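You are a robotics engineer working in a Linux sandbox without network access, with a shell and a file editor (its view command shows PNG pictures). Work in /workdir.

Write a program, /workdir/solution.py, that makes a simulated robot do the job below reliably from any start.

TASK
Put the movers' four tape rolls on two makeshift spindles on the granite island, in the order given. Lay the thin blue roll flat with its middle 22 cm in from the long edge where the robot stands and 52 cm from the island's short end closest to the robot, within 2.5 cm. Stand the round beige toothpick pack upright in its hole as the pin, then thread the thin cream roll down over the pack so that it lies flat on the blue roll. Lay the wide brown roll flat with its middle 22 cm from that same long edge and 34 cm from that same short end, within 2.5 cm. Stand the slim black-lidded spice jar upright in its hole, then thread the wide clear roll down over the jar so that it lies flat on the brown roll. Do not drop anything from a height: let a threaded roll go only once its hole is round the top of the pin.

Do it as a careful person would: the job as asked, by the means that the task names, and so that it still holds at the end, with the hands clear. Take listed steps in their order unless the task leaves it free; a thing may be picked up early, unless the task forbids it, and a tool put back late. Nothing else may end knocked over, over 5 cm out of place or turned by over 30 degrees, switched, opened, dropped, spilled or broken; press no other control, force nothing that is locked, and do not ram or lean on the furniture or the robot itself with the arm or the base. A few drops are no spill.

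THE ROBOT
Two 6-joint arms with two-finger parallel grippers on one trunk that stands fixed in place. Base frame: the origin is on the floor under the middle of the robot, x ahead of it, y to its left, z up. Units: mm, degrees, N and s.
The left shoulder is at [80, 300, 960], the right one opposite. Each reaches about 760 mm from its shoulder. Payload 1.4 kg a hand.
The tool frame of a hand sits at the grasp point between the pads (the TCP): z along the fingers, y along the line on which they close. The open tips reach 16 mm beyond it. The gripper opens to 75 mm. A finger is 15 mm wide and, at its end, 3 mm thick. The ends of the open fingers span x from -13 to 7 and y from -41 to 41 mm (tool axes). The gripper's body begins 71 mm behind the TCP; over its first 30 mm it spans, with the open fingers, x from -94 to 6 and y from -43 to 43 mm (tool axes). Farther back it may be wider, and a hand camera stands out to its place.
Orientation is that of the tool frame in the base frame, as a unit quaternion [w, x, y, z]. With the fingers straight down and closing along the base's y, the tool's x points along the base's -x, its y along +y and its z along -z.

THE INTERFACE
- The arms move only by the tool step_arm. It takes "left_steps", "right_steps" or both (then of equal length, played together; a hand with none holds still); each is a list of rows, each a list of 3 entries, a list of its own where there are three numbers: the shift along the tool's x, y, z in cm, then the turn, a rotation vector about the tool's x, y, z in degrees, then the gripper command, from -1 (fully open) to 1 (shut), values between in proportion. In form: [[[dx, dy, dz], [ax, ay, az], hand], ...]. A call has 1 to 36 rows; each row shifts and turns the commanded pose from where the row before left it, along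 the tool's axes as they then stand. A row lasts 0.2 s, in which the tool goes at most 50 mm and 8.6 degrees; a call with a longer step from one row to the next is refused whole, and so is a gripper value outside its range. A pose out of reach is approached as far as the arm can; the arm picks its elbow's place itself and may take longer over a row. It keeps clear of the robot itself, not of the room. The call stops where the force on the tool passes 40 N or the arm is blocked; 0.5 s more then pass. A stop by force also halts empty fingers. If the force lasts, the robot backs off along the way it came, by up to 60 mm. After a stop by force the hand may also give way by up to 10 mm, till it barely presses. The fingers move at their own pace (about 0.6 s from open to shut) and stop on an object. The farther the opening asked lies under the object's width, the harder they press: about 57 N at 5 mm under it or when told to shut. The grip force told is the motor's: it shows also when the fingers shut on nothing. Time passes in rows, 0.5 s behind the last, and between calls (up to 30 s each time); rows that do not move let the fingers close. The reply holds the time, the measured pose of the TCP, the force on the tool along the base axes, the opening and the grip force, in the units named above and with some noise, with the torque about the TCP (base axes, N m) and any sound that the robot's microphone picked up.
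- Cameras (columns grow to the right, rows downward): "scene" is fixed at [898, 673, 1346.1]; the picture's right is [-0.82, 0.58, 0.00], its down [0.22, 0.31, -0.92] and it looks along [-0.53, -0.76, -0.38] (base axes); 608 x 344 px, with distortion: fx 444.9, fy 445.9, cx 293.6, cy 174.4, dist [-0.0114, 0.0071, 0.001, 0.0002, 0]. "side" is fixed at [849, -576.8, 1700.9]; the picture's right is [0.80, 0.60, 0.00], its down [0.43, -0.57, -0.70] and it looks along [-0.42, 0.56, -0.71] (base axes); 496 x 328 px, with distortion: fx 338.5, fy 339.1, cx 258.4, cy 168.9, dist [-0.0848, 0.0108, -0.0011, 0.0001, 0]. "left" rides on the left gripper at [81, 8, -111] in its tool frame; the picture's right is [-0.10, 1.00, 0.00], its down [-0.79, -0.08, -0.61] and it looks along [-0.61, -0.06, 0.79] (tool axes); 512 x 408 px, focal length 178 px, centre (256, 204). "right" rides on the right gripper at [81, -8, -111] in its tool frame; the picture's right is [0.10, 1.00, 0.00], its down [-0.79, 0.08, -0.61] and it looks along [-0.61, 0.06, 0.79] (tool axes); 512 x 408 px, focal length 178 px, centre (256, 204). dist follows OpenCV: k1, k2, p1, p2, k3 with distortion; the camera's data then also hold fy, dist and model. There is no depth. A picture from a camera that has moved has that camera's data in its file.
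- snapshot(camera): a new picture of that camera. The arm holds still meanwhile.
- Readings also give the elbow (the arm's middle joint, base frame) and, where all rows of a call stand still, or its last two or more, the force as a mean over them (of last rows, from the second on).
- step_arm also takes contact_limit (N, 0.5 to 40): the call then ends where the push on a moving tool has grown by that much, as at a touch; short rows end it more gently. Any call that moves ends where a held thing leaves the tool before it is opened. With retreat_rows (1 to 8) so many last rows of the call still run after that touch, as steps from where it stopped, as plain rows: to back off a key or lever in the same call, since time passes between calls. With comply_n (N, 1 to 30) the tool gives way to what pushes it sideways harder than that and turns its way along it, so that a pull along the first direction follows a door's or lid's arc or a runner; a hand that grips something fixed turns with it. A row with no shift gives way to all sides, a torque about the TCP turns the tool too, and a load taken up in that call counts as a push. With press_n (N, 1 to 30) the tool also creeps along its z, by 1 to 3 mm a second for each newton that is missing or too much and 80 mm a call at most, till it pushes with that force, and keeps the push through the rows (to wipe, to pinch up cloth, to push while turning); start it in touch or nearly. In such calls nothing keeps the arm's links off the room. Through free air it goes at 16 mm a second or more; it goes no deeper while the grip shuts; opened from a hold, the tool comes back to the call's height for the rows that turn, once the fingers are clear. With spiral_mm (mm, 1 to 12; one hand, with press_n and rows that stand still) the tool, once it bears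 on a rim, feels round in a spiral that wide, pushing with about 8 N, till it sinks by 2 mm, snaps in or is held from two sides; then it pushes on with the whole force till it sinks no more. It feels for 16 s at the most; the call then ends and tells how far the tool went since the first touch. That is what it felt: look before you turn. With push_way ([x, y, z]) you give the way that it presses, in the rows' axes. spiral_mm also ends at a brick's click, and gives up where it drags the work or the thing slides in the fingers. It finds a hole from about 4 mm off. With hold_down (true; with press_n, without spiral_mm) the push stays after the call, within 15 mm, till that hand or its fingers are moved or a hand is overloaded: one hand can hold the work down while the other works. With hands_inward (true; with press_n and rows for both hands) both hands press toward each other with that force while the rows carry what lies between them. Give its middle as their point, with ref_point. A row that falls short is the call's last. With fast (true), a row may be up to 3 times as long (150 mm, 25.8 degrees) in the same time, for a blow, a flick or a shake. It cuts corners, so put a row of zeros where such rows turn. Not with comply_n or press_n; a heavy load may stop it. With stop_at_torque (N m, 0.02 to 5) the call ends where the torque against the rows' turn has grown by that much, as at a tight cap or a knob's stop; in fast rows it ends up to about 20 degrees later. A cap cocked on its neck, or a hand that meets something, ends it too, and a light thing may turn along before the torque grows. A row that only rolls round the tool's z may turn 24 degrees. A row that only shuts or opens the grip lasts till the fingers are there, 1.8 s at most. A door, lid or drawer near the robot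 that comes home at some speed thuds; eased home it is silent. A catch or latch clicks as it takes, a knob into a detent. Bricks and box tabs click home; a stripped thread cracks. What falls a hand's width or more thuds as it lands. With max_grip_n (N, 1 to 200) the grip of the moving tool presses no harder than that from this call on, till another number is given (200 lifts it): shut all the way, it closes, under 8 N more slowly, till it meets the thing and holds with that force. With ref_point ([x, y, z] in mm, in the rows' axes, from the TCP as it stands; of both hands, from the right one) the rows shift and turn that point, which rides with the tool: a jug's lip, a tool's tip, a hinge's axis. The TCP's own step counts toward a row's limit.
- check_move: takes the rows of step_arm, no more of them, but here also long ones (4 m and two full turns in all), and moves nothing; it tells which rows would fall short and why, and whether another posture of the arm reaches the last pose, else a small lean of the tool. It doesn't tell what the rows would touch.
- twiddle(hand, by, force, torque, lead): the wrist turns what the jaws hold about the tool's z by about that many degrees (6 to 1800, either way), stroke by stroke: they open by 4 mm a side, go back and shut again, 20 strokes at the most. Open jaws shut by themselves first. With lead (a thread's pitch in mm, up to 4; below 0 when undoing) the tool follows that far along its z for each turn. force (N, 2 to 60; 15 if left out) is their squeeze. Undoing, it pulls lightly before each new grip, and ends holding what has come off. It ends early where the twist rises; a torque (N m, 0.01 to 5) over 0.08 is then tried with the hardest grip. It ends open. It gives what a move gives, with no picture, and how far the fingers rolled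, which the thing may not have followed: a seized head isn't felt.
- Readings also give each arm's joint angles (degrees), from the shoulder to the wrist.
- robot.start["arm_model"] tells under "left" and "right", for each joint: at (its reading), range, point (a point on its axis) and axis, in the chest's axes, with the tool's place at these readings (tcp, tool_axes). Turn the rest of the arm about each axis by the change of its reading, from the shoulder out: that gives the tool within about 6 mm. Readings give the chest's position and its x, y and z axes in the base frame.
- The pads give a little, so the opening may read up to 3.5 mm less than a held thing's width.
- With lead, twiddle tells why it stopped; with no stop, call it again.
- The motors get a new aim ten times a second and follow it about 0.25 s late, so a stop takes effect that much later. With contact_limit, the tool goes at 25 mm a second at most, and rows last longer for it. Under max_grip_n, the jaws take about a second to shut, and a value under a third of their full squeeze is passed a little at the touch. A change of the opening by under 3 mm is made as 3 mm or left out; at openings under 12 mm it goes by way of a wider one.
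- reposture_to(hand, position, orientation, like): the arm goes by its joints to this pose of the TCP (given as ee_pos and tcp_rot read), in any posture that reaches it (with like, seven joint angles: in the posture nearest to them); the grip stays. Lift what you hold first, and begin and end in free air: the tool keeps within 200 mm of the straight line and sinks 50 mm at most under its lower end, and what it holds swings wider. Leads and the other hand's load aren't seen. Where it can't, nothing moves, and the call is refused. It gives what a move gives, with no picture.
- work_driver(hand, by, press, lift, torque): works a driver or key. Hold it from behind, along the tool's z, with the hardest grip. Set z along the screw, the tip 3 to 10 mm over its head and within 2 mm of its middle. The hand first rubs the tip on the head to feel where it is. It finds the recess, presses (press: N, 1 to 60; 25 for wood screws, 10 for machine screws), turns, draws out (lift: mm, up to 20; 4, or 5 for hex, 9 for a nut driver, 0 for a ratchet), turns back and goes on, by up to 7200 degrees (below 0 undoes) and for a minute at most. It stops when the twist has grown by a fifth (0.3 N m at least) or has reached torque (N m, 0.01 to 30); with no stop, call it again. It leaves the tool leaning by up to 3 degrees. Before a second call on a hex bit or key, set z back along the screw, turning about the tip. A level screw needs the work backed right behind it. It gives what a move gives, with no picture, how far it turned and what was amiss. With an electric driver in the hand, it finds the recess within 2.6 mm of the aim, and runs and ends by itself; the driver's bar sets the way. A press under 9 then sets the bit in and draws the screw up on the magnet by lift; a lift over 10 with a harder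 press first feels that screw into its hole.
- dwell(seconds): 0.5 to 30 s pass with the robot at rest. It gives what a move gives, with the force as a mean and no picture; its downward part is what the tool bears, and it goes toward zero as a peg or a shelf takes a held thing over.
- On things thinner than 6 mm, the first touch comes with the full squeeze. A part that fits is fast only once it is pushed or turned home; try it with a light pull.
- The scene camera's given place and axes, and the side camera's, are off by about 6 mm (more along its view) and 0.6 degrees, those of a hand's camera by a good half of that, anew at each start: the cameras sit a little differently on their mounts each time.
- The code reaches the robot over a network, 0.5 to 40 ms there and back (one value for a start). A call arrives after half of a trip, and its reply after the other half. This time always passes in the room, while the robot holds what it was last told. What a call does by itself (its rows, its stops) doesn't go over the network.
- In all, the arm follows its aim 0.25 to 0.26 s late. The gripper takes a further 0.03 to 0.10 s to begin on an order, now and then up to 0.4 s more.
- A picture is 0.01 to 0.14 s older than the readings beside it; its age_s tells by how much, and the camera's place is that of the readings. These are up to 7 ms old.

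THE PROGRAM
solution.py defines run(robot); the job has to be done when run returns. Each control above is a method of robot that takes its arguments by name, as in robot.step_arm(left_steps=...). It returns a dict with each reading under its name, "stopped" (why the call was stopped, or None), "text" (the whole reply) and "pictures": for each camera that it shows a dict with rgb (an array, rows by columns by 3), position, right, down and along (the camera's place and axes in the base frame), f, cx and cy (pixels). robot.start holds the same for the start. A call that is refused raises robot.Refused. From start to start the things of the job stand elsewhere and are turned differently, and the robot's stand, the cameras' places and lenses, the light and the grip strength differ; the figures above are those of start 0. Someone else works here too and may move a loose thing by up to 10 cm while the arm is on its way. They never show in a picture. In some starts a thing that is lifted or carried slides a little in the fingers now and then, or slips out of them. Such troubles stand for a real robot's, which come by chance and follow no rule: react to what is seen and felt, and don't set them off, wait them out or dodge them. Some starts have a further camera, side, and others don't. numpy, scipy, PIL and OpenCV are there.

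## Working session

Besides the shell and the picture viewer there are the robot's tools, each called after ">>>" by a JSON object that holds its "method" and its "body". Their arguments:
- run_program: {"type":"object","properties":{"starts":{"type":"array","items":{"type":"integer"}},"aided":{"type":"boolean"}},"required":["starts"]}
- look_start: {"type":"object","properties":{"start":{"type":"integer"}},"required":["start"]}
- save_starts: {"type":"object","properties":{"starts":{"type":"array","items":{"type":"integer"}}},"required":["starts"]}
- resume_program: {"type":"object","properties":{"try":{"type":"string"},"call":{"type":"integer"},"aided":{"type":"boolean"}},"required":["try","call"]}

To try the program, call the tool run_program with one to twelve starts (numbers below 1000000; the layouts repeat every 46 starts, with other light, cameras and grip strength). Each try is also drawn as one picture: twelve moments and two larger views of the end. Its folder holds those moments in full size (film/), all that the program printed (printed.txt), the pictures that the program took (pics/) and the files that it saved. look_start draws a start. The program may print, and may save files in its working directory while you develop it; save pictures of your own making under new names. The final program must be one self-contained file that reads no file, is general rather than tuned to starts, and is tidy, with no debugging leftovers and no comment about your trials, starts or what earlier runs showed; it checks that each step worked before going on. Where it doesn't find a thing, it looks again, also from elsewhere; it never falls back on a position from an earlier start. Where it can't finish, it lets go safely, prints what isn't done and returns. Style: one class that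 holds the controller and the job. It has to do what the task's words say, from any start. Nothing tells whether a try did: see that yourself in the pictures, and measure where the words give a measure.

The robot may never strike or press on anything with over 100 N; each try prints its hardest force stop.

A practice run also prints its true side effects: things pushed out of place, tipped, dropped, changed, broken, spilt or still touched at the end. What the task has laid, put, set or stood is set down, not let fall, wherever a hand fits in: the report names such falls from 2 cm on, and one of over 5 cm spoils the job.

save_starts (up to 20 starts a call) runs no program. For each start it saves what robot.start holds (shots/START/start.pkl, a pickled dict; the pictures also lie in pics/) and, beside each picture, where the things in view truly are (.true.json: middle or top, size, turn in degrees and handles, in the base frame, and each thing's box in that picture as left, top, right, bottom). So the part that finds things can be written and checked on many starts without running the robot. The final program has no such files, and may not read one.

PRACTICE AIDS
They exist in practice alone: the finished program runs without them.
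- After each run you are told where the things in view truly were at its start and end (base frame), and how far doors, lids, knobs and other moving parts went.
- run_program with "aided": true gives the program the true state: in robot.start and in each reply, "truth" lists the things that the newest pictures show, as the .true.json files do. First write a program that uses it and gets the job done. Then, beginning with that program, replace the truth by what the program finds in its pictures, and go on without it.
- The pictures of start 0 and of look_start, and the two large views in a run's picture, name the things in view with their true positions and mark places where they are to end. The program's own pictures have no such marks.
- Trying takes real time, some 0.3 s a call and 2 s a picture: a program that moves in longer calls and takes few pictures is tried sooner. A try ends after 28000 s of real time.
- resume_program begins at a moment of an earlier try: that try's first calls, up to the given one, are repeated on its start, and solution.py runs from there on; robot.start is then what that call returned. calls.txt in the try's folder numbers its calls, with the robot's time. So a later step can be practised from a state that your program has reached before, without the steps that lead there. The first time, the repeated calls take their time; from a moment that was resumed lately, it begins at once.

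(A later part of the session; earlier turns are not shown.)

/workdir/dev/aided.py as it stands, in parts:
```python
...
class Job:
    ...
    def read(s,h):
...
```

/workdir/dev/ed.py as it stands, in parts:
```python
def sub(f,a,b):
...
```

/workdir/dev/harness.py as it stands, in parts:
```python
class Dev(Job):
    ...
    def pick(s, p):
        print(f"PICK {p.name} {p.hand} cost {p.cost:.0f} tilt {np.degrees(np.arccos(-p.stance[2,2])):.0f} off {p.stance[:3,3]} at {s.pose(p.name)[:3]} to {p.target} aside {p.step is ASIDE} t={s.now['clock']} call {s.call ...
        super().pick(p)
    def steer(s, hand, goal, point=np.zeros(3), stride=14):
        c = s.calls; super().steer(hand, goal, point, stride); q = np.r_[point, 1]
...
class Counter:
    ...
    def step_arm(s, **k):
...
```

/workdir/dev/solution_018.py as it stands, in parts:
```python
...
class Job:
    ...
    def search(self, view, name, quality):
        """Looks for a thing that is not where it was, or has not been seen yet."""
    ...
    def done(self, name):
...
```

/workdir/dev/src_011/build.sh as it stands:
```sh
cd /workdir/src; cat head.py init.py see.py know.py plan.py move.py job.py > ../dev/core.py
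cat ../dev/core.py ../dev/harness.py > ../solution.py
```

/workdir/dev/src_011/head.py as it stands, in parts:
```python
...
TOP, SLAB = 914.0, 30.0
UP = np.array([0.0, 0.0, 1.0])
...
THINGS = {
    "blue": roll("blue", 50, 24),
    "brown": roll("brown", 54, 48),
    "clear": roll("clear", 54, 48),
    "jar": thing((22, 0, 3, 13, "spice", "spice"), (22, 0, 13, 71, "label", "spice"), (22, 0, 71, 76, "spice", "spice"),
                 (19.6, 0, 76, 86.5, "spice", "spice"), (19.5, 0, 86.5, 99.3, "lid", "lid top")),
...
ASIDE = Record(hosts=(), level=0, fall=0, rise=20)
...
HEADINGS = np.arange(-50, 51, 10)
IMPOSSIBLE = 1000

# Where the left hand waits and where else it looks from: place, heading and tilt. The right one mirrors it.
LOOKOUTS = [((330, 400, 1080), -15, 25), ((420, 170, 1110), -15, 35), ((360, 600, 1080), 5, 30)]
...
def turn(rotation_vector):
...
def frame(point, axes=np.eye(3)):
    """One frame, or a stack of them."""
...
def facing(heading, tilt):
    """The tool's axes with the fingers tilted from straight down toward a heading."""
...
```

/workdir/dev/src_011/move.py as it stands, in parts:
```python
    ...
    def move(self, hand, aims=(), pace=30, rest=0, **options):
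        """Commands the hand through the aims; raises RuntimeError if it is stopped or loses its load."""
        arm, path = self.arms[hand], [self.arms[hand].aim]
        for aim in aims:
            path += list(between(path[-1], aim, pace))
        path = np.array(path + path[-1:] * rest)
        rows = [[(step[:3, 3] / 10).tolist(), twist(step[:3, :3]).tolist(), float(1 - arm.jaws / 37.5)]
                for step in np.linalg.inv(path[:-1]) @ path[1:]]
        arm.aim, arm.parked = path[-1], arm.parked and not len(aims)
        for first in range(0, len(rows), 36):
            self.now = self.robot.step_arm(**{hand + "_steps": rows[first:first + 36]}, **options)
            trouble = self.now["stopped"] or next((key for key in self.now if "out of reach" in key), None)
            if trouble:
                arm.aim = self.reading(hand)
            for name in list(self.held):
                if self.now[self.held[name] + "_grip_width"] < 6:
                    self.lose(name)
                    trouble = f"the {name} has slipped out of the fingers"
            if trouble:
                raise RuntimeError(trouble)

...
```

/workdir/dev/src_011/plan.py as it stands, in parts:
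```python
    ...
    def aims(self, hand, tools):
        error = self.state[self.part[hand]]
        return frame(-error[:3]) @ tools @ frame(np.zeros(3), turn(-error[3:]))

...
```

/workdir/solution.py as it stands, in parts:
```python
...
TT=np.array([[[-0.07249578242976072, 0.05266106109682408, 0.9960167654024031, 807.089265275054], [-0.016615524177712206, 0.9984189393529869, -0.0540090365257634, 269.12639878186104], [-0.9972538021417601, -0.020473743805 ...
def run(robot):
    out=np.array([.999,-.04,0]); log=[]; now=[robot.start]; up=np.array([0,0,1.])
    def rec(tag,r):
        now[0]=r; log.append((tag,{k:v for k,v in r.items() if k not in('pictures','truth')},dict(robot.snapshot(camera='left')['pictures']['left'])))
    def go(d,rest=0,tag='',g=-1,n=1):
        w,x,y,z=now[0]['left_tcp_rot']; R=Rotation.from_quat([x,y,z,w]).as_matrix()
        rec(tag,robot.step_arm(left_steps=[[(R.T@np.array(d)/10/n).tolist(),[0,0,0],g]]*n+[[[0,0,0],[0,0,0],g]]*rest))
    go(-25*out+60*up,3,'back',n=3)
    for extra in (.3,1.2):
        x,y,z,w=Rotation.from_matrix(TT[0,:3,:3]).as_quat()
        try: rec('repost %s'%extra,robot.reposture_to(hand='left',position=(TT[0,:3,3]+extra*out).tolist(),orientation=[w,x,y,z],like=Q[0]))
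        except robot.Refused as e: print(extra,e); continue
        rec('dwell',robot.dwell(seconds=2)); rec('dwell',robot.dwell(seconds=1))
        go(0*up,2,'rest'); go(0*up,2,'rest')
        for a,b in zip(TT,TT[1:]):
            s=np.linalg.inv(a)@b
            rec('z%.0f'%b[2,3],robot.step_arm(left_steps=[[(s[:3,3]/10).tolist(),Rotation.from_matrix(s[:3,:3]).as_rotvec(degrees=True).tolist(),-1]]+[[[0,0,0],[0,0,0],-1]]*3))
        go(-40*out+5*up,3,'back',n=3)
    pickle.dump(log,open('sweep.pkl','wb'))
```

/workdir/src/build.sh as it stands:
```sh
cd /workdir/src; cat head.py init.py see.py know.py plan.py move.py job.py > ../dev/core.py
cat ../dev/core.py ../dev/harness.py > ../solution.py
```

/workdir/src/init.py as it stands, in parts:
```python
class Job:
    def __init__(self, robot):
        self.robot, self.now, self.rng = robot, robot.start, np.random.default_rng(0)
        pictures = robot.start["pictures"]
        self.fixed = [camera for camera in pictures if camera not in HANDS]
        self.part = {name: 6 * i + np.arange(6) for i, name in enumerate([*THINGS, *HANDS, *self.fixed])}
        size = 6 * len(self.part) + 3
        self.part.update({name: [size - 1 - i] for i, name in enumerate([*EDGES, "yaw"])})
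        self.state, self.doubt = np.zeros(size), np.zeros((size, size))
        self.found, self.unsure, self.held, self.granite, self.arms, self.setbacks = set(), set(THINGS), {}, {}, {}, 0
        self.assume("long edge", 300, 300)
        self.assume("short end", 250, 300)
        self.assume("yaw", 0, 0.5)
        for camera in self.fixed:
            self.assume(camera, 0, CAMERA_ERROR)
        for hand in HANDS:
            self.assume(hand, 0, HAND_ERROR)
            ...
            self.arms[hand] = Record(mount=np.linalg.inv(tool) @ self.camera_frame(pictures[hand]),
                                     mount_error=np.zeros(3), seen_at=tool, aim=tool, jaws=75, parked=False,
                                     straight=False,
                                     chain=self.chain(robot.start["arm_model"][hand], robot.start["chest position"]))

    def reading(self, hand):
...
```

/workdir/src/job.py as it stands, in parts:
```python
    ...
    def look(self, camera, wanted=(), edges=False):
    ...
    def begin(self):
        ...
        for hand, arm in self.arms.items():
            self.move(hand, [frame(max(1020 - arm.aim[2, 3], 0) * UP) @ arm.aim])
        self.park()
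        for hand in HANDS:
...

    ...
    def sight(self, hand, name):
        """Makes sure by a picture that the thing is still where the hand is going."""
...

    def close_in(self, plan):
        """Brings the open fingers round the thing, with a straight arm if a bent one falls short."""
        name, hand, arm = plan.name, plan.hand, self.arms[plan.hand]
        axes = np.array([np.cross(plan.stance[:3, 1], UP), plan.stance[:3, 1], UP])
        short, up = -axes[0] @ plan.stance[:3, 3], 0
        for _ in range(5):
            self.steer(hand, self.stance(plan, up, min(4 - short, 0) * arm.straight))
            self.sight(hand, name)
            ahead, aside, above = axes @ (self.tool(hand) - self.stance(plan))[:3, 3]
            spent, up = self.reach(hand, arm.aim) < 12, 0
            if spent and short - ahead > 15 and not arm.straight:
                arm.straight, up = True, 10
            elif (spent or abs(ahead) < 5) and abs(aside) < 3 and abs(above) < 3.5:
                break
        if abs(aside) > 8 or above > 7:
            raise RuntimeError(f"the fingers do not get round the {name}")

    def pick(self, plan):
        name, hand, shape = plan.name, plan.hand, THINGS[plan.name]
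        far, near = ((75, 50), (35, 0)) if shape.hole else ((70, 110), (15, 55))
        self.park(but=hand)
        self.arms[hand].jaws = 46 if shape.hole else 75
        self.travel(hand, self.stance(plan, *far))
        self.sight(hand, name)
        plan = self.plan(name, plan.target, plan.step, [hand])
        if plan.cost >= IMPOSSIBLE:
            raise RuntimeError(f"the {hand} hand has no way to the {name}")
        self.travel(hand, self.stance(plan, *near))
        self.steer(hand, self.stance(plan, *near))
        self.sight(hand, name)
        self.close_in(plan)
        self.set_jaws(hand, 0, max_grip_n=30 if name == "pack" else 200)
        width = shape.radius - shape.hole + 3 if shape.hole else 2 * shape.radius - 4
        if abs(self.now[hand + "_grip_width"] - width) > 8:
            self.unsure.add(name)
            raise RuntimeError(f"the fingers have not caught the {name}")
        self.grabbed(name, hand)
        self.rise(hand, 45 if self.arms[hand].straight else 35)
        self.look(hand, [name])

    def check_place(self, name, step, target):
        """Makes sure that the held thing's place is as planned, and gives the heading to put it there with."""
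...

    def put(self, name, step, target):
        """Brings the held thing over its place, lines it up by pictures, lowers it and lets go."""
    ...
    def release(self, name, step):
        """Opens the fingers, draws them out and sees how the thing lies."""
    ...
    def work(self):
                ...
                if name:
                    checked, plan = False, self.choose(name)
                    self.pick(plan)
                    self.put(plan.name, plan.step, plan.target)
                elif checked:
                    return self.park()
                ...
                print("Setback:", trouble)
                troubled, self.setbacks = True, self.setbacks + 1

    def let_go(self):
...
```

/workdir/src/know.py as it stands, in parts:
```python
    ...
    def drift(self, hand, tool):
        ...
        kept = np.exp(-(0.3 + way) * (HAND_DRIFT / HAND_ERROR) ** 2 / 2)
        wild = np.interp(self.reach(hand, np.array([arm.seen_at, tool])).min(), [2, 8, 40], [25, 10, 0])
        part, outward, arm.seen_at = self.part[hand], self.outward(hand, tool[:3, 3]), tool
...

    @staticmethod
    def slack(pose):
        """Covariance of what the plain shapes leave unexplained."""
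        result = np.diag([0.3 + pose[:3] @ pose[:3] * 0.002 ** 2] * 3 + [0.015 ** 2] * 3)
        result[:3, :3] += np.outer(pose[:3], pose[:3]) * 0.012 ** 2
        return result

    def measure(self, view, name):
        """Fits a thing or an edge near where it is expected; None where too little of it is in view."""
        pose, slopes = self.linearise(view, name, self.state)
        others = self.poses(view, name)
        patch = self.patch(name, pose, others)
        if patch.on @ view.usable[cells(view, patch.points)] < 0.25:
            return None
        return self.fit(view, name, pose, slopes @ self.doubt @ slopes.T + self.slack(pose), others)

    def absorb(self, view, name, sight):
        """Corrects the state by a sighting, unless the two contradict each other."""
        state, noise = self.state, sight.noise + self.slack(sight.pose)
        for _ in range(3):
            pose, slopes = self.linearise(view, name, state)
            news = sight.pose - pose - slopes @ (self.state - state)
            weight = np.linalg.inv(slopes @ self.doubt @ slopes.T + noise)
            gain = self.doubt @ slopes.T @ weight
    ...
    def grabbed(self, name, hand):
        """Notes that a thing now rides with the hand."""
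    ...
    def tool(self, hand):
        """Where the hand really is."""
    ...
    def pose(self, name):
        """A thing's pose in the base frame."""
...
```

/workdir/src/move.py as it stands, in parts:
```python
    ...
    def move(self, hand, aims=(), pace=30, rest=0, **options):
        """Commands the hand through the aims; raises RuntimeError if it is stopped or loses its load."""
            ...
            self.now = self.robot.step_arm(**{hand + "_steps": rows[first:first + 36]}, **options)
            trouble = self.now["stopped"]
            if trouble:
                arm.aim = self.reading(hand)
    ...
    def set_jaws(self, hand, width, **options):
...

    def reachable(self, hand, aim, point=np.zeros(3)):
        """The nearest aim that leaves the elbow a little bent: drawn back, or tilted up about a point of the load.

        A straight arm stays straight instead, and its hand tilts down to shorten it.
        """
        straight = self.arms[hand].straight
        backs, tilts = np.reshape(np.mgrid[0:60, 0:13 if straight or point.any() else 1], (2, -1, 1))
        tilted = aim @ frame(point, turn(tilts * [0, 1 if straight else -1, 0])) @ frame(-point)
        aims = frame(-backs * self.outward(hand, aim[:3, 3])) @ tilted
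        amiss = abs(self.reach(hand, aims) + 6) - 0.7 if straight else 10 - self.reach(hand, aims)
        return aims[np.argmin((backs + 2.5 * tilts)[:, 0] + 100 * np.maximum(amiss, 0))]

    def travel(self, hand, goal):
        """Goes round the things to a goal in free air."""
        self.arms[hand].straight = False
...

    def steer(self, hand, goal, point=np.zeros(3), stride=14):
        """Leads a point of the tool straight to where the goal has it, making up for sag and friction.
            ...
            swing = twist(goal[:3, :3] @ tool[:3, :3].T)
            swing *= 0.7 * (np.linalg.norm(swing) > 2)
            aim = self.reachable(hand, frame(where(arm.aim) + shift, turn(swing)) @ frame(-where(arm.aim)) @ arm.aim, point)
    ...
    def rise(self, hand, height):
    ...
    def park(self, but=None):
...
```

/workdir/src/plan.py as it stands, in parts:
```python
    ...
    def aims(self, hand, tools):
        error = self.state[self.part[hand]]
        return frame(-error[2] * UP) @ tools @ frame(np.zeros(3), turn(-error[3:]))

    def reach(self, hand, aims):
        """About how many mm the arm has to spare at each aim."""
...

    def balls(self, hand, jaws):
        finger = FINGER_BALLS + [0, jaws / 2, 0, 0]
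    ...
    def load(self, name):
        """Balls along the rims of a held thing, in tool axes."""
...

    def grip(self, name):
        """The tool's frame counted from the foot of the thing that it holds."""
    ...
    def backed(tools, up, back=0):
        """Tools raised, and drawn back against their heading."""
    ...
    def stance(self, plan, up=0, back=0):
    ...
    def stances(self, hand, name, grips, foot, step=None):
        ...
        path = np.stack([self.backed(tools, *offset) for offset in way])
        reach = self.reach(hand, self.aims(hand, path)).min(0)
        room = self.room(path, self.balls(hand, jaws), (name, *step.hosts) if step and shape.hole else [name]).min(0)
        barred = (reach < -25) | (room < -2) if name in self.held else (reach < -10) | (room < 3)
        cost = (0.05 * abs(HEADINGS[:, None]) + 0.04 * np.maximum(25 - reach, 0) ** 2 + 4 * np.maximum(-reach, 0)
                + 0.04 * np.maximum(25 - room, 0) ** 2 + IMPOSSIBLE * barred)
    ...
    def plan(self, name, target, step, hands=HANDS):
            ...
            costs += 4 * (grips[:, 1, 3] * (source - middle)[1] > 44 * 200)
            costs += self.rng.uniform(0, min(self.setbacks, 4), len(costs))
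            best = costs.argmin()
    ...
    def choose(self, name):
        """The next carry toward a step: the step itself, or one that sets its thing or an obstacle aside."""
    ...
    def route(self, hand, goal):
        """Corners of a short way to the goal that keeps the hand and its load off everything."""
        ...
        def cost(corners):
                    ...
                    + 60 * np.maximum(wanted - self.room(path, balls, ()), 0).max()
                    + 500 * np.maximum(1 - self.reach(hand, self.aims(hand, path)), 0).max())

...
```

>>> {"method": "resume_program", "body": {"try": "018_start7", "call": 291}}

```text
start 7: the program ran to its end; ended at 323 s after 54 calls; force stops 0; side effects: none; picture: runs/021_start7/film.png
truly, at the start (base frame, mm): masking tape roll middle [502.0, -157.0, 926.0], turned 6.0 degrees; near corner of the island top [540.0, 0.0, 914.0], turned -90.0 degrees; toothpick pack middle [700.0, -116.0, 947.0], turned -90.0 degrees; masking tape roll middle [614.0, -304.0, 926.0], turned -146.0 degrees; packing tape roll middle [598.0, 192.0, 938.0], turned -91.0 degrees; paprika jar middle [829.0, 267.0, 964.0], turned -116.0 degrees; packing tape roll middle [620.0, 314.0, 938.0], turned -90.0 degrees; cutlery top drawer middle [599.0, 90.0, 769.0], slid to 0.0 (shut 0.0, open 430.0); toddler drawer middle [597.0, -610.0, 768.0], slid to 0.0 (shut 0.0, open 430.0)
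truly, at the end (base frame, mm): masking tape roll middle [601.0, -91.0, 926.0], turned 11.0 degrees; near corner of the island top [540.0, 0.0, 914.0], turned -90.0 degrees; toothpick pack middle [603.0, -94.0, 947.0], turned -96.0 degrees; masking tape roll middle [601.0, -92.0, 950.0], turned -122.0 degrees; packing tape roll middle [603.0, 85.0, 938.0], turned -106.0 degrees; paprika jar middle [829.0, 267.0, 964.0], turned -116.0 degrees; packing tape roll middle [466.0, 285.0, 938.0], turned -100.0 degrees; ballpoint pen middle [846.0, 140.0, 921.0], turned -44.0 degrees; cutlery top drawer middle [599.0, 90.0, 769.0], slid to 0.0 (shut 0.0, open 430.0); drinking glass middle [720.0, -500.0, 969.0], turned -90.0 degrees
truly, parts that move: cutlery top drawer slides from 0 (shut) to 430 (open) mm: 0 at the start, 0 to 0 on the way, 0 at the end; toddler drawer slides from 0 (shut) to 430 (open) mm: 0 at the start, 0 to 0 on the way, 0 at the end
```

```bash
cd /workdir/dev; cat ../runs/021_start7/printed.txt; OMP_NUM_THREADS=1 python sweep.py 021_start7 018_start7 48 paprika left
```

```text
back       [57.7 43.6 -3.6] read r 727.2 z 1037 true r 714.3 z 1049 tilt 82.4/85.4 [1.8, -0.8, -1.4] 0.46/0.75/0 []
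repost 0.3 [70.5 16.9  7.5] read r 746.5 z 1055 true r 745.1 z 1103 tilt 85.0/88.8 [1.4, -0.5, 0.7] 0.43/0.79/6 []
dwell      [71.5 17.3  6.9] read r 748.8 z 1042 true r 730.4 z 1052 tilt 84.4/88.1 [4.7, 0.5, -1.3] 0.46/0.74/5 []
dwell      [71.5 17.3  6.8] read r 748.7 z 1042 true r 730.5 z 1052 tilt 84.4/87.9 [4.1, -1.1, -1.8] 0.44/0.74/0 []
rest       [71.5 17.3  6.8] read r 748.7 z 1042 true r 730.5 z 1052 tilt 84.4/87.6 [4.1, -0.5, -1.0] 0.43/0.72/0 []
rest       [71.4 17.4  6.8] read r 748.7 z 1042 true r 730.8 z 1052 tilt 84.4/87.5 [5.0, -0.6, -0.8] 0.43/0.73/0 []
z1052      [69.8 18.   4.9] read r 748.1 z 1065 true r 732.0 z 1078 tilt 87.2/90.1 [-5.7, 0.5, 0.3] 0.49/0.73/0 []
z1046      [71.2 17.1  5.5] read r 749.9 z 1051 true r 732.6 z 1063 tilt 86.1/88.8 [1.5, -0.4, 0.7] 0.42/0.72/0 []
z1040      [71.5 18.9  3.9] read r 752.3 z 1040 true r 733.9 z 1052 tilt 85.7/88.5 [-5.3, -0.1, 0.4] 0.45/0.70/0 []
z1034      [71.9 20.6  2.1] read r 754.2 z 1028 true r 732.8 z 1039 tilt 85.4/88.2 [1.0, -0.7, -0.1] 0.44/0.72/0 []
z1040      [71.9 18.9  3.4] read r 753.1 z 1037 true r 733.5 z 1048 tilt 85.7/88.5 [-2.1, -1.0, -0.8] 0.44/0.69/0 []
z1046      [71.8 19.   4. ] read r 752.2 z 1035 true r 732.1 z 1046 tilt 85.2/88.1 [4.3, -0.7, -1.4] 0.44/0.73/0 []
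z1058      [70.7 19.   5.1] read r 749.4 z 1045 true r 729.8 z 1055 tilt 85.2/87.9 [2.7, -0.4, -0.9] 0.43/0.72/0 []
back       [ 47.2  58.8 -14.3] read r 704.7 z 1078 true r 686.3 z 1088 tilt 88.3/90.9 [-14.6, 1.1, -3.3] 0.20/0.19/-1! []
repost 1.2 [70.8 17.4  6.9] read r 747.6 z 1049 true r 737.8 z 1057 tilt 84.8/87.3 [4.5, -1.0, -1.5] 0.43/0.72/0 []
dwell      [71.6 17.3  7. ] read r 748.6 z 1040 true r 731.8 z 1050 tilt 84.2/86.5 [4.9, 0.3, -1.9] 0.44/0.70/0 []
dwell      [71.5 17.4  7. ] read r 748.5 z 1040 true r 731.6 z 1051 tilt 84.2/86.6 [5.1, -0.4, -1.8] 0.44/0.70/0 []
rest       [71.5 17.4  7. ] read r 748.5 z 1040 true r 731.9 z 1051 tilt 84.2/86.6 [4.2, -0.3, -1.9] 0.44/0.69/0 []
rest       [71.5 17.4  7. ] read r 748.5 z 1040 true r 731.4 z 1051 tilt 84.2/86.6 [5.5, -1.1, -1.5] 0.44/0.68/0 []
z1052      [71.7 18.3  5.7] read r 750.1 z 1035 true r 731.5 z 1046 tilt 84.4/86.8 [5.6, 0.3, 0.1] 0.44/0.72/0 []
z1046      [70.4 20.7  3.4] read r 750.7 z 1042 true r 730.0 z 1053 tilt 85.6/88.0 [-1.2, -0.1, -1.3] 0.43/0.74/0 []
z1040      [70.7 20.   3.6] read r 751.2 z 1043 true r 730.1 z 1054 tilt 85.7/88.2 [-3.6, 0.3, 0.9] 0.45/0.70/0 []
z1034      [71.5 19.3  3.5] read r 752.5 z 1039 true r 731.9 z 1050 tilt 85.7/88.2 [-4.1, -0.2, 0.5] 0.44/0.70/0 []
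z1040      [71.6 18.8  3.7] read r 752.5 z 1040 true r 732.4 z 1051 tilt 85.9/88.3 [1.4, -1.0, 0.3] 0.44/0.71/0 []
z1046      [71.4 19.5  3.9] read r 751.9 z 1036 true r 732.0 z 1047 tilt 85.2/87.6 [3.8, -0.4, -1.1] 0.45/0.75/0 []
z1058      [69.8 20.8  4.5] read r 748.8 z 1043 true r 728.2 z 1053 tilt 84.9/87.3 [0.0, 0.8, -1.6] 0.46/0.69/0 []
back       [ 46.6  59.3 -14.4] read r 703.0 z 1082 true r 683.8 z 1091 tilt 88.5/90.9 [-14.5, 0.8, -3.2] 0.21/0.24/-1! []
```

```bash
cd /workdir/dev; python - <<'E'
s=open('../solution.py').read()
a=s.index('    for extra in'); 
s=s[:a]+'''    x,y,z,w=Rotation.from_matrix(TT[0,:3,:3]).as_quat()
    rec('repost',robot.reposture_to(hand='left',position=(TT[0,:3,3]+.3*out).tolist(),orientation=[w,x,y,z],like=Q[0]))
    go(0*up,8,'rest')
    for k in range(3):
        go(1.5*out,4,'+1.5')
        for i in range(4): go(0*up,4,'rest')
    for a,b in list(zip(TT,TT[1:]))[:4]:
        s=np.linalg.inv(a)@b
        rec('z%.0f'%b[2,3],robot.step_arm(left_steps=[[(s[:3,3]/10).tolist(),Rotation.from_matrix(s[:3,:3]).as_rotvec(degrees=True).tolist(),-1]]+[[[0,0,0],[0,0,0],-1]]*3))
        go(0*up,4,'rest')
    pickle.dump(log,open('sweep.pkl','wb'))
'''
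open('../solution.py','w').write(s)
E
```

```text
(no output)
```

>>> {"method": "resume_program", "body": {"try": "018_start7", "call": 291}}

```text
start 7: the program ran to its end; ended at 323 s after 52 calls; force stops 0; side effects: none; picture: runs/022_start7/film.png
truly, at the start (base frame, mm): masking tape roll middle [502.0, -157.0, 926.0], turned 6.0 degrees; near corner of the island top [540.0, 0.0, 914.0], turned -90.0 degrees; toothpick pack middle [700.0, -116.0, 947.0], turned -90.0 degrees; masking tape roll middle [614.0, -304.0, 926.0], turned -146.0 degrees; packing tape roll middle [598.0, 192.0, 938.0], turned -91.0 degrees; paprika jar middle [829.0, 267.0, 964.0], turned -116.0 degrees; packing tape roll middle [620.0, 314.0, 938.0], turned -90.0 degrees; cutlery top drawer middle [599.0, 90.0, 769.0], slid to 0.0 (shut 0.0, open 430.0); toddler drawer middle [597.0, -610.0, 768.0], slid to 0.0 (shut 0.0, open 430.0)
truly, at the end (base frame, mm): masking tape roll middle [601.0, -91.0, 926.0], turned 11.0 degrees; near corner of the island top [540.0, 0.0, 914.0], turned -90.0 degrees; toothpick pack middle [603.0, -94.0, 947.0], turned -96.0 degrees; masking tape roll middle [601.0, -92.0, 950.0], turned -122.0 degrees; packing tape roll middle [603.0, 85.0, 938.0], turned -106.0 degrees; paprika jar middle [829.0, 267.0, 964.0], turned -116.0 degrees; packing tape roll middle [466.0, 285.0, 938.0], turned -100.0 degrees; ballpoint pen middle [846.0, 140.0, 921.0], turned -44.0 degrees; cutlery top drawer middle [599.0, 90.0, 769.0], slid to 0.0 (shut 0.0, open 430.0); drinking glass middle [720.0, -500.0, 969.0], turned -90.0 degrees
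truly, parts that move: cutlery top drawer slides from 0 (shut) to 430 (open) mm: 0 at the start, 0 to 0 on the way, 0 at the end; toddler drawer slides from 0 (shut) to 430 (open) mm: 0 at the start, 0 to 0 on the way, 0 at the end
```

```bash
cd /workdir/dev; cat ../runs/022_start7/printed.txt; OMP_NUM_THREADS=1 python sweep.py 022_start7 018_start7 48 paprika left
```

```text
back       [57.7 43.6 -3.6] read r 727.2 z 1037 true r 714.3 z 1049 tilt 82.4/85.4 [1.8, -0.8, -1.4] 0.46/0.75/0 []
repost     [70.5 16.9  7.5] read r 746.5 z 1055 true r 745.1 z 1103 tilt 85.0/88.8 [1.4, -0.5, 0.7] 0.43/0.79/6 []
rest       [71.5 17.3  6.9] read r 748.8 z 1042 true r 730.4 z 1052 tilt 84.4/88.0 [4.7, 0.5, -1.2] 0.46/0.74/5 []
+1.5       [71.5 17.3  6.9] read r 748.7 z 1042 true r 730.5 z 1052 tilt 84.4/87.8 [4.1, -1.1, -1.8] 0.44/0.74/0 []
rest       [71.5 17.3  6.8] read r 748.7 z 1042 true r 730.6 z 1052 tilt 84.4/87.6 [4.1, -0.5, -1.0] 0.42/0.72/0 []
rest       [71.4 17.4  6.8] read r 748.7 z 1042 true r 730.8 z 1052 tilt 84.4/87.4 [4.9, -0.6, -0.7] 0.43/0.72/0 []
rest       [71.4 17.4  6.8] read r 748.7 z 1042 true r 731.0 z 1053 tilt 84.4/87.2 [4.5, -0.5, -1.3] 0.44/0.74/0 []
rest       [71.4 17.4  6.8] read r 748.7 z 1042 true r 731.3 z 1053 tilt 84.4/87.1 [3.9, 0.0, -0.6] 0.43/0.73/0 []
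+1.5       [71.4 17.4  6.8] read r 748.7 z 1042 true r 731.5 z 1053 tilt 84.4/87.1 [4.3, -0.2, -1.7] 0.43/0.74/0 [' 3.0 mm and 0.0 degrees)']
rest       [71.4 17.4  6.8] read r 748.6 z 1042 true r 731.4 z 1053 tilt 84.4/87.1 [4.3, -0.4, -1.3] 0.44/0.74/0 []
rest       [71.4 17.5  6.8] read r 748.6 z 1042 true r 731.4 z 1053 tilt 84.4/87.2 [4.7, -0.1, -0.7] 0.43/0.75/0 []
rest       [71.3 17.5  6.8] read r 748.6 z 1042 true r 731.2 z 1053 tilt 84.4/87.2 [4.3, -0.1, -1.5] 0.43/0.74/0 []
rest       [71.3 17.5  6.8] read r 748.6 z 1042 true r 731.2 z 1053 tilt 84.4/87.1 [4.1, 0.3, -1.5] 0.42/0.74/0 []
+1.5       [70.1 17.3  6.3] read r 746.9 z 1062 true r 732.5 z 1041 tilt 86.3/87.9 [-6.5, 0.0, 0.5] 0.46/0.70/7 []
rest       [70.1 16.6  6.4] read r 746.8 z 1068 true r 740.8 z 1083 tilt 87.0/88.7 [-3.7, -0.4, 0.4] 0.51/0.72/4 []
rest       [70.1 16.6  6.4] read r 746.8 z 1068 true r 740.7 z 1083 tilt 87.0/88.6 [-4.8, -0.1, 1.6] 0.51/0.71/0 []
rest       [70.1 16.5  6.4] read r 746.8 z 1068 true r 740.9 z 1083 tilt 87.0/88.5 [-4.1, 0.7, 2.0] 0.51/0.71/0 []
rest       [70.1 16.5  6.4] read r 746.8 z 1068 true r 741.1 z 1083 tilt 87.0/88.5 [-4.3, -0.1, 1.4] 0.49/0.72/0 []
z1052      [71.  16.4  6.2] read r 748.7 z 1059 true r 744.4 z 1062 tilt 86.5/87.8 [-5.3, 0.2, 0.3] 0.44/0.69/1 []
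rest       [71.  15.8  6.2] read r 748.5 z 1064 true r 746.9 z 1081 tilt 87.2/88.4 [-3.4, 0.6, 1.0] 0.49/0.70/1 []
z1046      [73.  16.8  6.2] read r 751.5 z 1030 true r 747.9 z 1094 tilt 84.0/90.1 [5.7, 0.0, -1.1] -0.08/0.13/-1! []
rest       [72.1 18.7  5.1] read r 751.3 z 1029 true r 735.5 z 1072 tilt 84.0/90.2 [7.4, -1.2, -2.3] 0.46/0.70/2 []
z1040      [70.4 21.6  2. ] read r 752.1 z 1039 true r 727.8 z 1049 tilt 86.0/90.9 [1.2, 0.3, 0.0] 0.45/0.71/6 []
rest       [70.4 21.6  2. ] read r 752.1 z 1039 true r 728.9 z 1050 tilt 86.0/90.2 [0.9, 0.1, -0.1] 0.44/0.71/1 []
z1034      [72.5 17.9  3.4] read r 754.1 z 1037 true r 738.3 z 1039 tilt 86.2/89.7 [-6.5, 0.5, 1.1] 0.43/0.69/2 []
rest       [72.6 17.3  3.4] read r 754.1 z 1043 true r 742.0 z 1056 tilt 86.9/90.1 [-4.6, 0.7, 1.4] 0.44/0.66/1 []
```

```bash
cd /workdir/dev; cp solution_018.py ../solution.py; OMP_NUM_THREADS=1 python - <<'E'
import glob,re,pickle,numpy as np
for f in sorted(glob.glob('../runs/01[1-8]*/notes.txt')):
    out=''; cur=None; done=set()
    for l in open(f):
        m=re.match(r'PICK (\w+) (\w+).* at \[(.*?)\]',l)
        if m: cur=m.group(1),m.group(2),np.array(m.group(3).split(),float); n=0; continue
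        if cur and cur[0] in('jar','pack') and cur[0] not in done and f'look {cur[1]} pick' in l:
            n+=1
            e=re.search(cur[0]+r'\[(.*?)\]',l); h=re.search(r'H\[(.*?)\]',l)
            if n==2 and e:
                d=np.array(h.group(1).split(),float); d[:3]-=np.array(e.group(1).split(),float); o=cur[2][:2]-[60,300 if cur[1]=='left' else -300]; r=np.hypot(*o)
                out+=f' {cur[0]} {cur[1][0]} r{r:.0f} e{d[:2]@o/r:.0f} z{d[2]:.0f} p{d[4]:.1f} |'; done.add(cur[0])
    print(f.split('/')[2],out)
E
```

```text
011_start12  pack r r650 e-4 z3 p-1.0 | jar l r711 e-4 z-6 p1.7 |
011_start15  pack r r643 e-2 z-7 p2.0 |
011_start17  pack r r693 e-3 z6 p-1.5 | jar l r757 e3 z-11 p1.9 |
011_start21  pack r r635 e-7 z12 p-3.3 | jar l r614 e-3 z-10 p2.9 |
011_start23  pack r r629 e-4 z-2 p0.6 | jar l r755 e6 z-12 p2.1 |
011_start3  pack r r593 e-2 z-2 p0.8 | jar l r672 e-4 z-8 p1.6 |
011_start33  pack r r706 e-6 z4 p-1.5 | jar l r714 e-4 z-6 p0.2 |
011_start7  pack r r669 e-1 z-11 p2.6 |
015_start15  pack r r643 e-2 z-6 p1.9 | jar l r773 e-17 z15 p-4.0 |
015_start17  pack r r692 e-5 z6 p-1.5 |
015_start23  pack r r630 e-3 z-4 p0.8 | jar l r755 e0 z-12 p2.3 |
015_start58  pack r r652 e-6 z4 p-0.6 | jar l r715 e-5 z-6 p1.6 |
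015_start60  pack r r650 e-0 z-5 p1.7 | jar l r737 e-5 z-3 p0.8 |
015_start62  pack r r595 e-5 z-9 p3.3 | jar l r732 e-10 z2 p-0.7 |
015_start7  pack r r671 e-2 z-11 p2.5 | jar l r773 e-15 z12 p-2.9 |
015_start79  pack r r704 e-7 z4 p-1.3 | jar l r712 e1 z-5 p0.6 |
018_start15 
018_start17  pack r r693 e-4 z6 p-1.4 |
018_start23 
018_start7  pack r r670 e-0 z-11 p2.6 | jar l r773 e-14 z12 p-3.0 |
```

```bash
cd /workdir/src; cat ../dev/ed.py; PYTHONPATH=../dev python - <<'E'
from ed import *
sub('init.py','''jaws=75, parked=False,
                                     straight=False,
''','''jaws=75, parked=False,
''')
sub('head.py','''IMPOSSIBLE = 1000
''','''IMPOSSIBLE = 1000
SPARE = 7  # Nearer than this to its full stretch, the soft arm cannot be steered.
''')
# plan
span('plan.py','    def reach(self, hand, aims):','    def balls(','''    def margins(self, hand, aims):
        """At each aim, the mm to the arm's full stretch and the degrees to its joints' ends."""
        chain = self.arms[hand].chain
        wrist = aims[..., :3, 3] + aims[..., :3, :3] @ chain.wrist
        outward, lengths = self.outward(hand, wrist), abs(chain.links)
        x, y, z, place = ((v * outward).sum(-1) + 1j * v[..., 2]
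                          for v in (*np.moveaxis(aims[..., :3, :3], -1, 0), wrist - chain.base * [1, 1, 0]))
        span = place - lengths[2] * z / abs(z) - chain.shoulder
        cosine = (lengths[0] ** 2 + abs(span) ** 2 - lengths[1] ** 2) / (2 * lengths[0] * abs(span))
        upper = lengths[0] * np.exp(1j * (np.angle(span) + np.arccos(np.clip(cosine, -1, 1))))
        joints = chain.at - np.diff(np.angle(np.stack([upper, span - upper, z], -1) / chain.links, True), prepend=0)
        bend, spin = np.arccos(np.minimum(abs(z), 1)), np.arctan2((y / z).imag, -(x / z).imag)
        degrees = np.minimum(np.minimum(joints - chain.limits[:, 0], chain.limits[:, 1] - joints).min(-1),
                             np.minimum(85 - np.degrees(bend), 115 - abs(np.degrees(spin))))
        return lengths[:2].sum() - abs(span), degrees

    def reach(self, hand, tools):
        """About how many mm the arm has to spare."""
        stretch, degrees = self.margins(hand, self.aims(hand, tools))
        return np.minimum(stretch, np.where(degrees < 0, 15, 3) * degrees)

''')
span('plan.py','    @staticmethod\n    def grips(name):','    def grip(self','''    @staticmethod
    def grips(name):
        """Ways to take a thing, as tool frames counted from its foot, and their costs.

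        A roll is pinched by its wall, a pin near its top. The higher the grip, the flatter the hand can lie
        without its camera meeting the top, and the farther it reaches.
        """
        shape, ways = THINGS[name], []
        for tilt in range(20, 57, 3) if shape.hole else range(28, 93, 2):
            axes = facing(0, tilt)
            if shape.hole:
                depth = 12 + shape.height / 8
                for side in (1, -1):
                    tip = [0.35 * depth * np.tan(np.radians(tilt)), side * ((shape.radius + shape.hole) / 2 - 1.5),
                           shape.height - depth]
                    ways.append((frame(tip - axes @ [3, 0, 16], axes), 0.2 * tilt))
            else:
                tip, deep = -axes[2] @ [7, 0, 16], 14 if name == "pack" else 6 - 10 * axes[2, 2]
                ways += [(frame((shape.height - depth) * UP, axes), 0.2 * tilt + extra)
                         for depth, extra in ((deep, 0), (11 - tip, 20), (7 - tip, 45))]
        return map(np.array, zip(*ways))

''')
sub('plan.py','reach = self.reach(hand, self.aims(hand, path)).min(0)','reach = self.reach(hand, path).min(0)')
sub('plan.py','''        barred = (reach < -25) | (room < -2) if name in self.held else (reach < -10) | (room < 3)
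''','''        barred = (reach < (-10 if shape.hole and name not in self.held else -30)) | (room < 3 - 5 * (name in self.held))
''')
sub('plan.py','self.reach(hand, self.aims(hand, path)), 0).max())','self.reach(hand, path), 0).max())')
sub('know.py','self.reach(hand, np.array([arm.seen_at, tool])).min()','self.margins(hand, np.array([arm.seen_at, tool]))[0].min()')
# move
sub('move.py','''            trouble = self.now["stopped"]
''','''            trouble = self.now["stopped"] or next((key for key in self.now if "out of reach" in key), None)
''')
span('move.py','    def reachable(','    def steer(','''    def reachable(self, hand, aim, point=np.zeros(3)):
        """The nearest aim that leaves the elbow a little bent: drawn back, or tilted up about a point of the load."""
        backs, tilts = np.reshape(np.mgrid[0:60, 0:13 if point.any() else 1], (2, -1, 1))
        tilted = aim @ frame(point, turn(tilts * [0, -1, 0])) @ frame(-point)
        aims = frame(-backs * self.outward(hand, aim[:3, 3])) @ tilted
        return aims[np.argmin((backs + 2.5 * tilts)[:, 0] + 100 * np.maximum(SPARE - self.margins(hand, aims)[0], 0))]

    def travel(self, hand, goal):
        """Goes round the things to a goal in free air."""
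        sag = np.clip(self.arms[hand].aim[2, 3] - self.reading(hand)[2, 3], 12, 30)
        aims = [self.reachable(hand, frame(sag * UP) @ self.aims(hand, tool)) for tool in self.route(hand, goal)]
        self.move(hand, aims, 20 if self.held else 30)

''')
sub('move.py','swing *= 0.7 * (np.linalg.norm(swing) > 2)','swing *= 0.7 * (np.linalg.norm(swing) > 1.5)')
# job
sub('job.py','''            self.move(hand, [frame(max(1020 - arm.aim[2, 3], 0) * UP) @ arm.aim])
''','''            raised = frame(max(1020 - arm.aim[2, 3], 0) * UP) @ arm.aim
            self.move(hand, [raised, raised @ frame(np.zeros(3), turn([0, -14, 0]))])
''')
span('job.py','    def close_in(','    def check_place(','''    def close_in(self, plan):
        """Brings the open fingers round the thing; gives how far their tips get past where they are to grip."""
        name, hand = plan.name, plan.hand
        axes = np.array([np.cross(plan.stance[:3, 1], UP), plan.stance[:3, 1], UP])
        for _ in range(4):
            self.steer(hand, self.stance(plan))
            self.sight(hand, name)
            ahead, aside, above = axes @ (self.tool(hand) - self.stance(plan))[:3, 3]
            spent = self.margins(hand, self.arms[hand].aim)[0] < SPARE + 2
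            if (spent or abs(ahead) < 5) and abs(aside) < 3 and abs(above) < 3.5:
                break
        past = ahead + 16 * axes[0] @ plan.stance[:3, 2]
        if abs(aside) > 8 or above > 7 or past < -15:
            raise RuntimeError(f"the fingers do not get round the {name}")
        return past

    def pick(self, plan):
        """Takes hold of the thing; tells whether the hold is good enough to carry it."""
        name, hand, shape = plan.name, plan.hand, THINGS[plan.name]
        far, near = ((75, 50), (35, 0)) if shape.hole else ((70, 110), (15, 55))
        self.park(but=hand)
        self.arms[hand].jaws = 46 if shape.hole else 75
        self.travel(hand, self.stance(plan, *far))
        self.sight(hand, name)
        plan = self.plan(name, plan.target, plan.step, [hand])
        if plan.cost >= IMPOSSIBLE:
            raise RuntimeError(f"the {hand} hand has no way to the {name}")
        self.travel(hand, self.stance(plan, *near))
        self.steer(hand, self.stance(plan, *near))
        self.sight(hand, name)
        past = self.close_in(plan)
        self.set_jaws(hand, 0, max_grip_n=30 if name == "pack" else 200)
        wall = shape.radius - shape.hole
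        least, most = (wall - 5, wall + 11) if shape.hole else (wall, 2 * wall + 4)
        if not least < self.now[hand + "_grip_width"] < most:
            self.unsure.add(name)
            raise RuntimeError(f"the fingers have not caught the {name}")
        self.grabbed(name, hand)
        return shape.hole or (past > 8 and self.grip(name)[2, 3] < shape.height - 3)

    def draw_in(self, name):
        """Brings a pin that only the fingertips hold nearer, just off the top, to be taken anew."""
        hand = self.held[name]
        self.steer(hand, self.backed(self.tool(hand), 10, 5))
        self.steer(hand, self.backed(self.tool(hand), 0, 45))
        self.look(hand, [name])
        self.rise(hand, TOP - self.pose(name)[2])
        self.release(name, ASIDE)

    def carry(self, plan):
        if not self.pick(plan):
            return self.draw_in(plan.name)
        self.rise(plan.hand, 35)
        self.look(plan.hand, [plan.name])
        self.put(plan.name, plan.step, plan.target)

''')
sub('job.py','''                    checked, plan = False, self.choose(name)
                    self.pick(plan)
                    self.put(plan.name, plan.step, plan.target)
''','''                    checked = False
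                    self.carry(self.choose(name))
''')
sub('job.py','''                troubled, self.setbacks = True, self.setbacks + 1
''','''                troubled = True
                self.setbacks.append(str(trouble))
                if self.setbacks.count(str(trouble)) > 4:
                    raise
''')
sub('init.py','''self.found, self.unsure, self.held, self.granite, self.arms, self.setbacks = set(), set(THINGS), {}, {}, {}, 0''','''self.found, self.unsure, self.setbacks = set(), set(THINGS), []
        self.held, self.granite, self.arms = {}, {}, {}''')
sub('plan.py','min(self.setbacks, 4)','min(len(self.setbacks), 4)')
sub('../dev/harness.py','        super().pick(p)\n','''        return super().pick(p)
    def close_in(s, p):
        r = super().close_in(p); print('  CLOSE past', round(r, 1), 'plan', p.stance[2, 3].round(1), np.degrees(np.arccos(-p.stance[2,2])).round(), 'true', (s.tool(p.hand)[2, 3] - TOP).round(1), np.degrees(np.arccos(-s.tool(p.hand)[2,2])).round(1)); return r
''')
E
sh build.sh; cd ../dev; sed -i "s/f\"s{np.hypot(\*p.stance\[:2,3\]):.0f}\"/f\"z{p.stance[2,3]:.0f}\"/" p1.py; OMP_NUM_THREADS=1 python p1.py
```

```text
def sub(f,a,b):
    f='/workdir/src/'+f; s=open(f).read(); assert s.count(a)==1,(f,a,s.count(a)); open(f,'w').write(s.replace(a,b))
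def span(f,a,b,new):
    f='/workdir/src/'+f; s=open(f).read(); i=s.index(a); j=s.index(b,i) if b else len(s); open(f,'w').write(s[:i]+new+s[j:])
0: blue r35h0/10 pack r56z53h0/13 cream r41h0/9 brown l29h-0/6 jar l50z87h-0/10 clear l41h0/8 0.1s
1: blue r26h0/8 pack r48z53h-0/13 cream r32h-0/8 brown l35h0/8 jar l50z87h-0/10 clear l47h0/10 0.1s
2: blue r35h0/10 pack r60z53h0/14 cream r41h0/9 brown l29h-0/6 jar l62z89h-20/18 clear l41h0/8 0.1s
3: blue r23h0/7 pack r44z53h0/12 cream r29h0/7 brown r38h10/8 jar l64z89h10/14 clear l56h0/13 0.1s
4: blue r47h0/12 pack r60z53h-10/14 cream r53h0/14 brown l35h0/7 jar l70z90h20/18 clear l47h-30/11 0.1s
5: blue r35h0/10 pack r48z53h-0/13 cream r41h0/9 brown l29h-0/6 jar l60z88h-20/17 clear l41h0/8 0.1s
6: blue r38h0/11 pack r54z53h0/13 cream r44h0/11 brown l41h-0/8 jar l74z91h-20/19 clear l53h-0/11 0.1s
7: blue r38h-0/11 pack r60z53h10/14 cream r44h-0/11 brown l41h-0/8 clear*[460. -70.] l38h0/142 jar l86z93h-0/119 clear l53h0/11 4.4s
8: blue r35h0/10 pack r52z53h0/13 cream r41h0/9 brown l29h-0/6 jar l56z88h0/16 clear l41h0/8 0.1s
9: blue r35h0/10 pack r46z53h0/12 cream r41h-0/9 brown l29h0/6 jar l52z87h0/10 clear l41h0/8 0.1s
10: blue r44h0/11 pack r58z53h0/14 cream r50h-0/11 brown l38h0/8 jar l62z89h-20/14 clear l50h0/10 0.1s
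11: blue r35h0/10 pack r58z53h0/14 cream r41h0/9 brown l29h0/6 jar l54z87h-0/11 clear l41h0/8 0.1s
12: blue r32h0/9 pack r58z53h20/15 cream r41h0/9 brown l50h0/10 jar l76z91h-0/15 clear l56h-0/22 0.1s
13: blue r29h0/9 pack r48z53h-0/13 cream r38h10/9 brown l32h0/6 jar l50z87h0/10 clear l44h0/9 0.1s
14: blue r32h0/9 pack r58z53h20/15 cream r41h0/9 brown r47h0/10 jar l84z92h20/49 clear l56h0/22 0.1s
15: blue r32h0/9 pack r52z53h-0/16 cream r38h40/11 brown r41h-0/8 clear*[460.  90.] l44h0/153 jar l86z93h0/129 clear r50h0/11 4.1s
16: blue r23h-0/7 pack r42z53h0/12 cream r35h0/8 brown r35h-0/7 clear*[ 410. -100.] l32h-10/43 jar l80z92h-0/22 clear r47h0/9 2.2s
17: blue r38h0/11 pack r64z53h-0/17 cream r44h0/11 brown l41h-0/8 clear*[ 460. -130.] l47h-0/72 jar l82z92h-0/47 clear l53h-0/11 2.4s
18: blue r35h0/10 pack r62z53h0/15 cream r44h-0/10 brown l44h0/9 jar l76z91h-20/17 clear l56h-0/12 0.1s
19: blue r26h0/8 pack r46z53h-0/12 cream r32h-0/8 brown l35h0/8 jar l52z87h-0/10 clear l47h0/10 0.1s
20: blue l47h0/12 pack r64z53h-20/18 cream r53h0/14 brown l35h-0/7 jar l80z92h-30/37 clear l47h0/10 0.1s
21: blue r44h0/12 pack r52z53h0/13 cream r50h-0/12 brown l23h0/5 jar l50z87h0/10 clear l38h0/8 0.1s
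22: blue r44h0/11 pack r62z53h-0/14 cream r50h0/11 brown l38h0/8 jar l54z87h0/11 clear l50h-0/10 0.1s
23: blue r20h-0/7 pack r50z53h-0/13 cream r41h0/9 brown r26h0/6 clear*[410.  40.] l47h0/78 jar l84z92h0/53 clear r41h0/8 4.4s
24: blue r35h-0/10 pack r62z53h0/14 cream r44h0/10 brown l44h0/9 jar l80z92h-10/27 clear l56h0/12 0.1s
25: blue r35h0/10 pack r58z53h0/14 cream r41h0/9 brown l29h0/6 jar l50z87h0/10 clear l41h0/9 0.1s
26: blue r35h0/10 pack r62z53h-10/14 cream r41h0/9 brown l29h-0/6 jar l52z87h0/10 clear l41h-20/9 0.1s
27: blue r44h0/11 pack r64z53h0/16 cream r50h0/11 brown l38h0/8 jar l64z89h0/13 clear l50h0/10 0.1s
28: blue r29h-0/9 pack r44z53h-0/12 cream r38h0/9 brown l32h0/6 jar l54z87h0/11 clear l44h20/10 0.1s
29: blue r35h0/10 pack r46z53h-0/12 cream r41h0/9 brown l29h-0/6 jar l52z87h0/11 clear l41h0/8 0.1s
30: blue r26h-0/8 pack r58z53h-0/14 cream r38h0/9 brown l35h0/8 jar l72z90h-10/15 clear l47h-10/11 0.1s
31: blue r26h0/8 pack r46z53h0/12 cream r32h-0/8 brown l35h0/8 jar l48z87h0/10 clear l47h0/10 0.1s
32: blue r35h0/10 pack r58z53h-10/14 cream r41h0/9 brown l29h-0/6 jar l52z87h0/10 clear l41h0/8 0.1s
33: blue r44h0/11 pack r66z53h0/28 cream r50h-0/11 brown l38h0/8 jar l82z92h30/33 clear l50h0/10 0.1s
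```

```bash
cd /workdir/src; PYTHONPATH=../dev python - <<'E'
from ed import *
sub('plan.py','return frame(-error[2] * UP) @ tools','return frame(-error[:3]) @ tools')
E
sh build.sh
```

```text
(no output)
```

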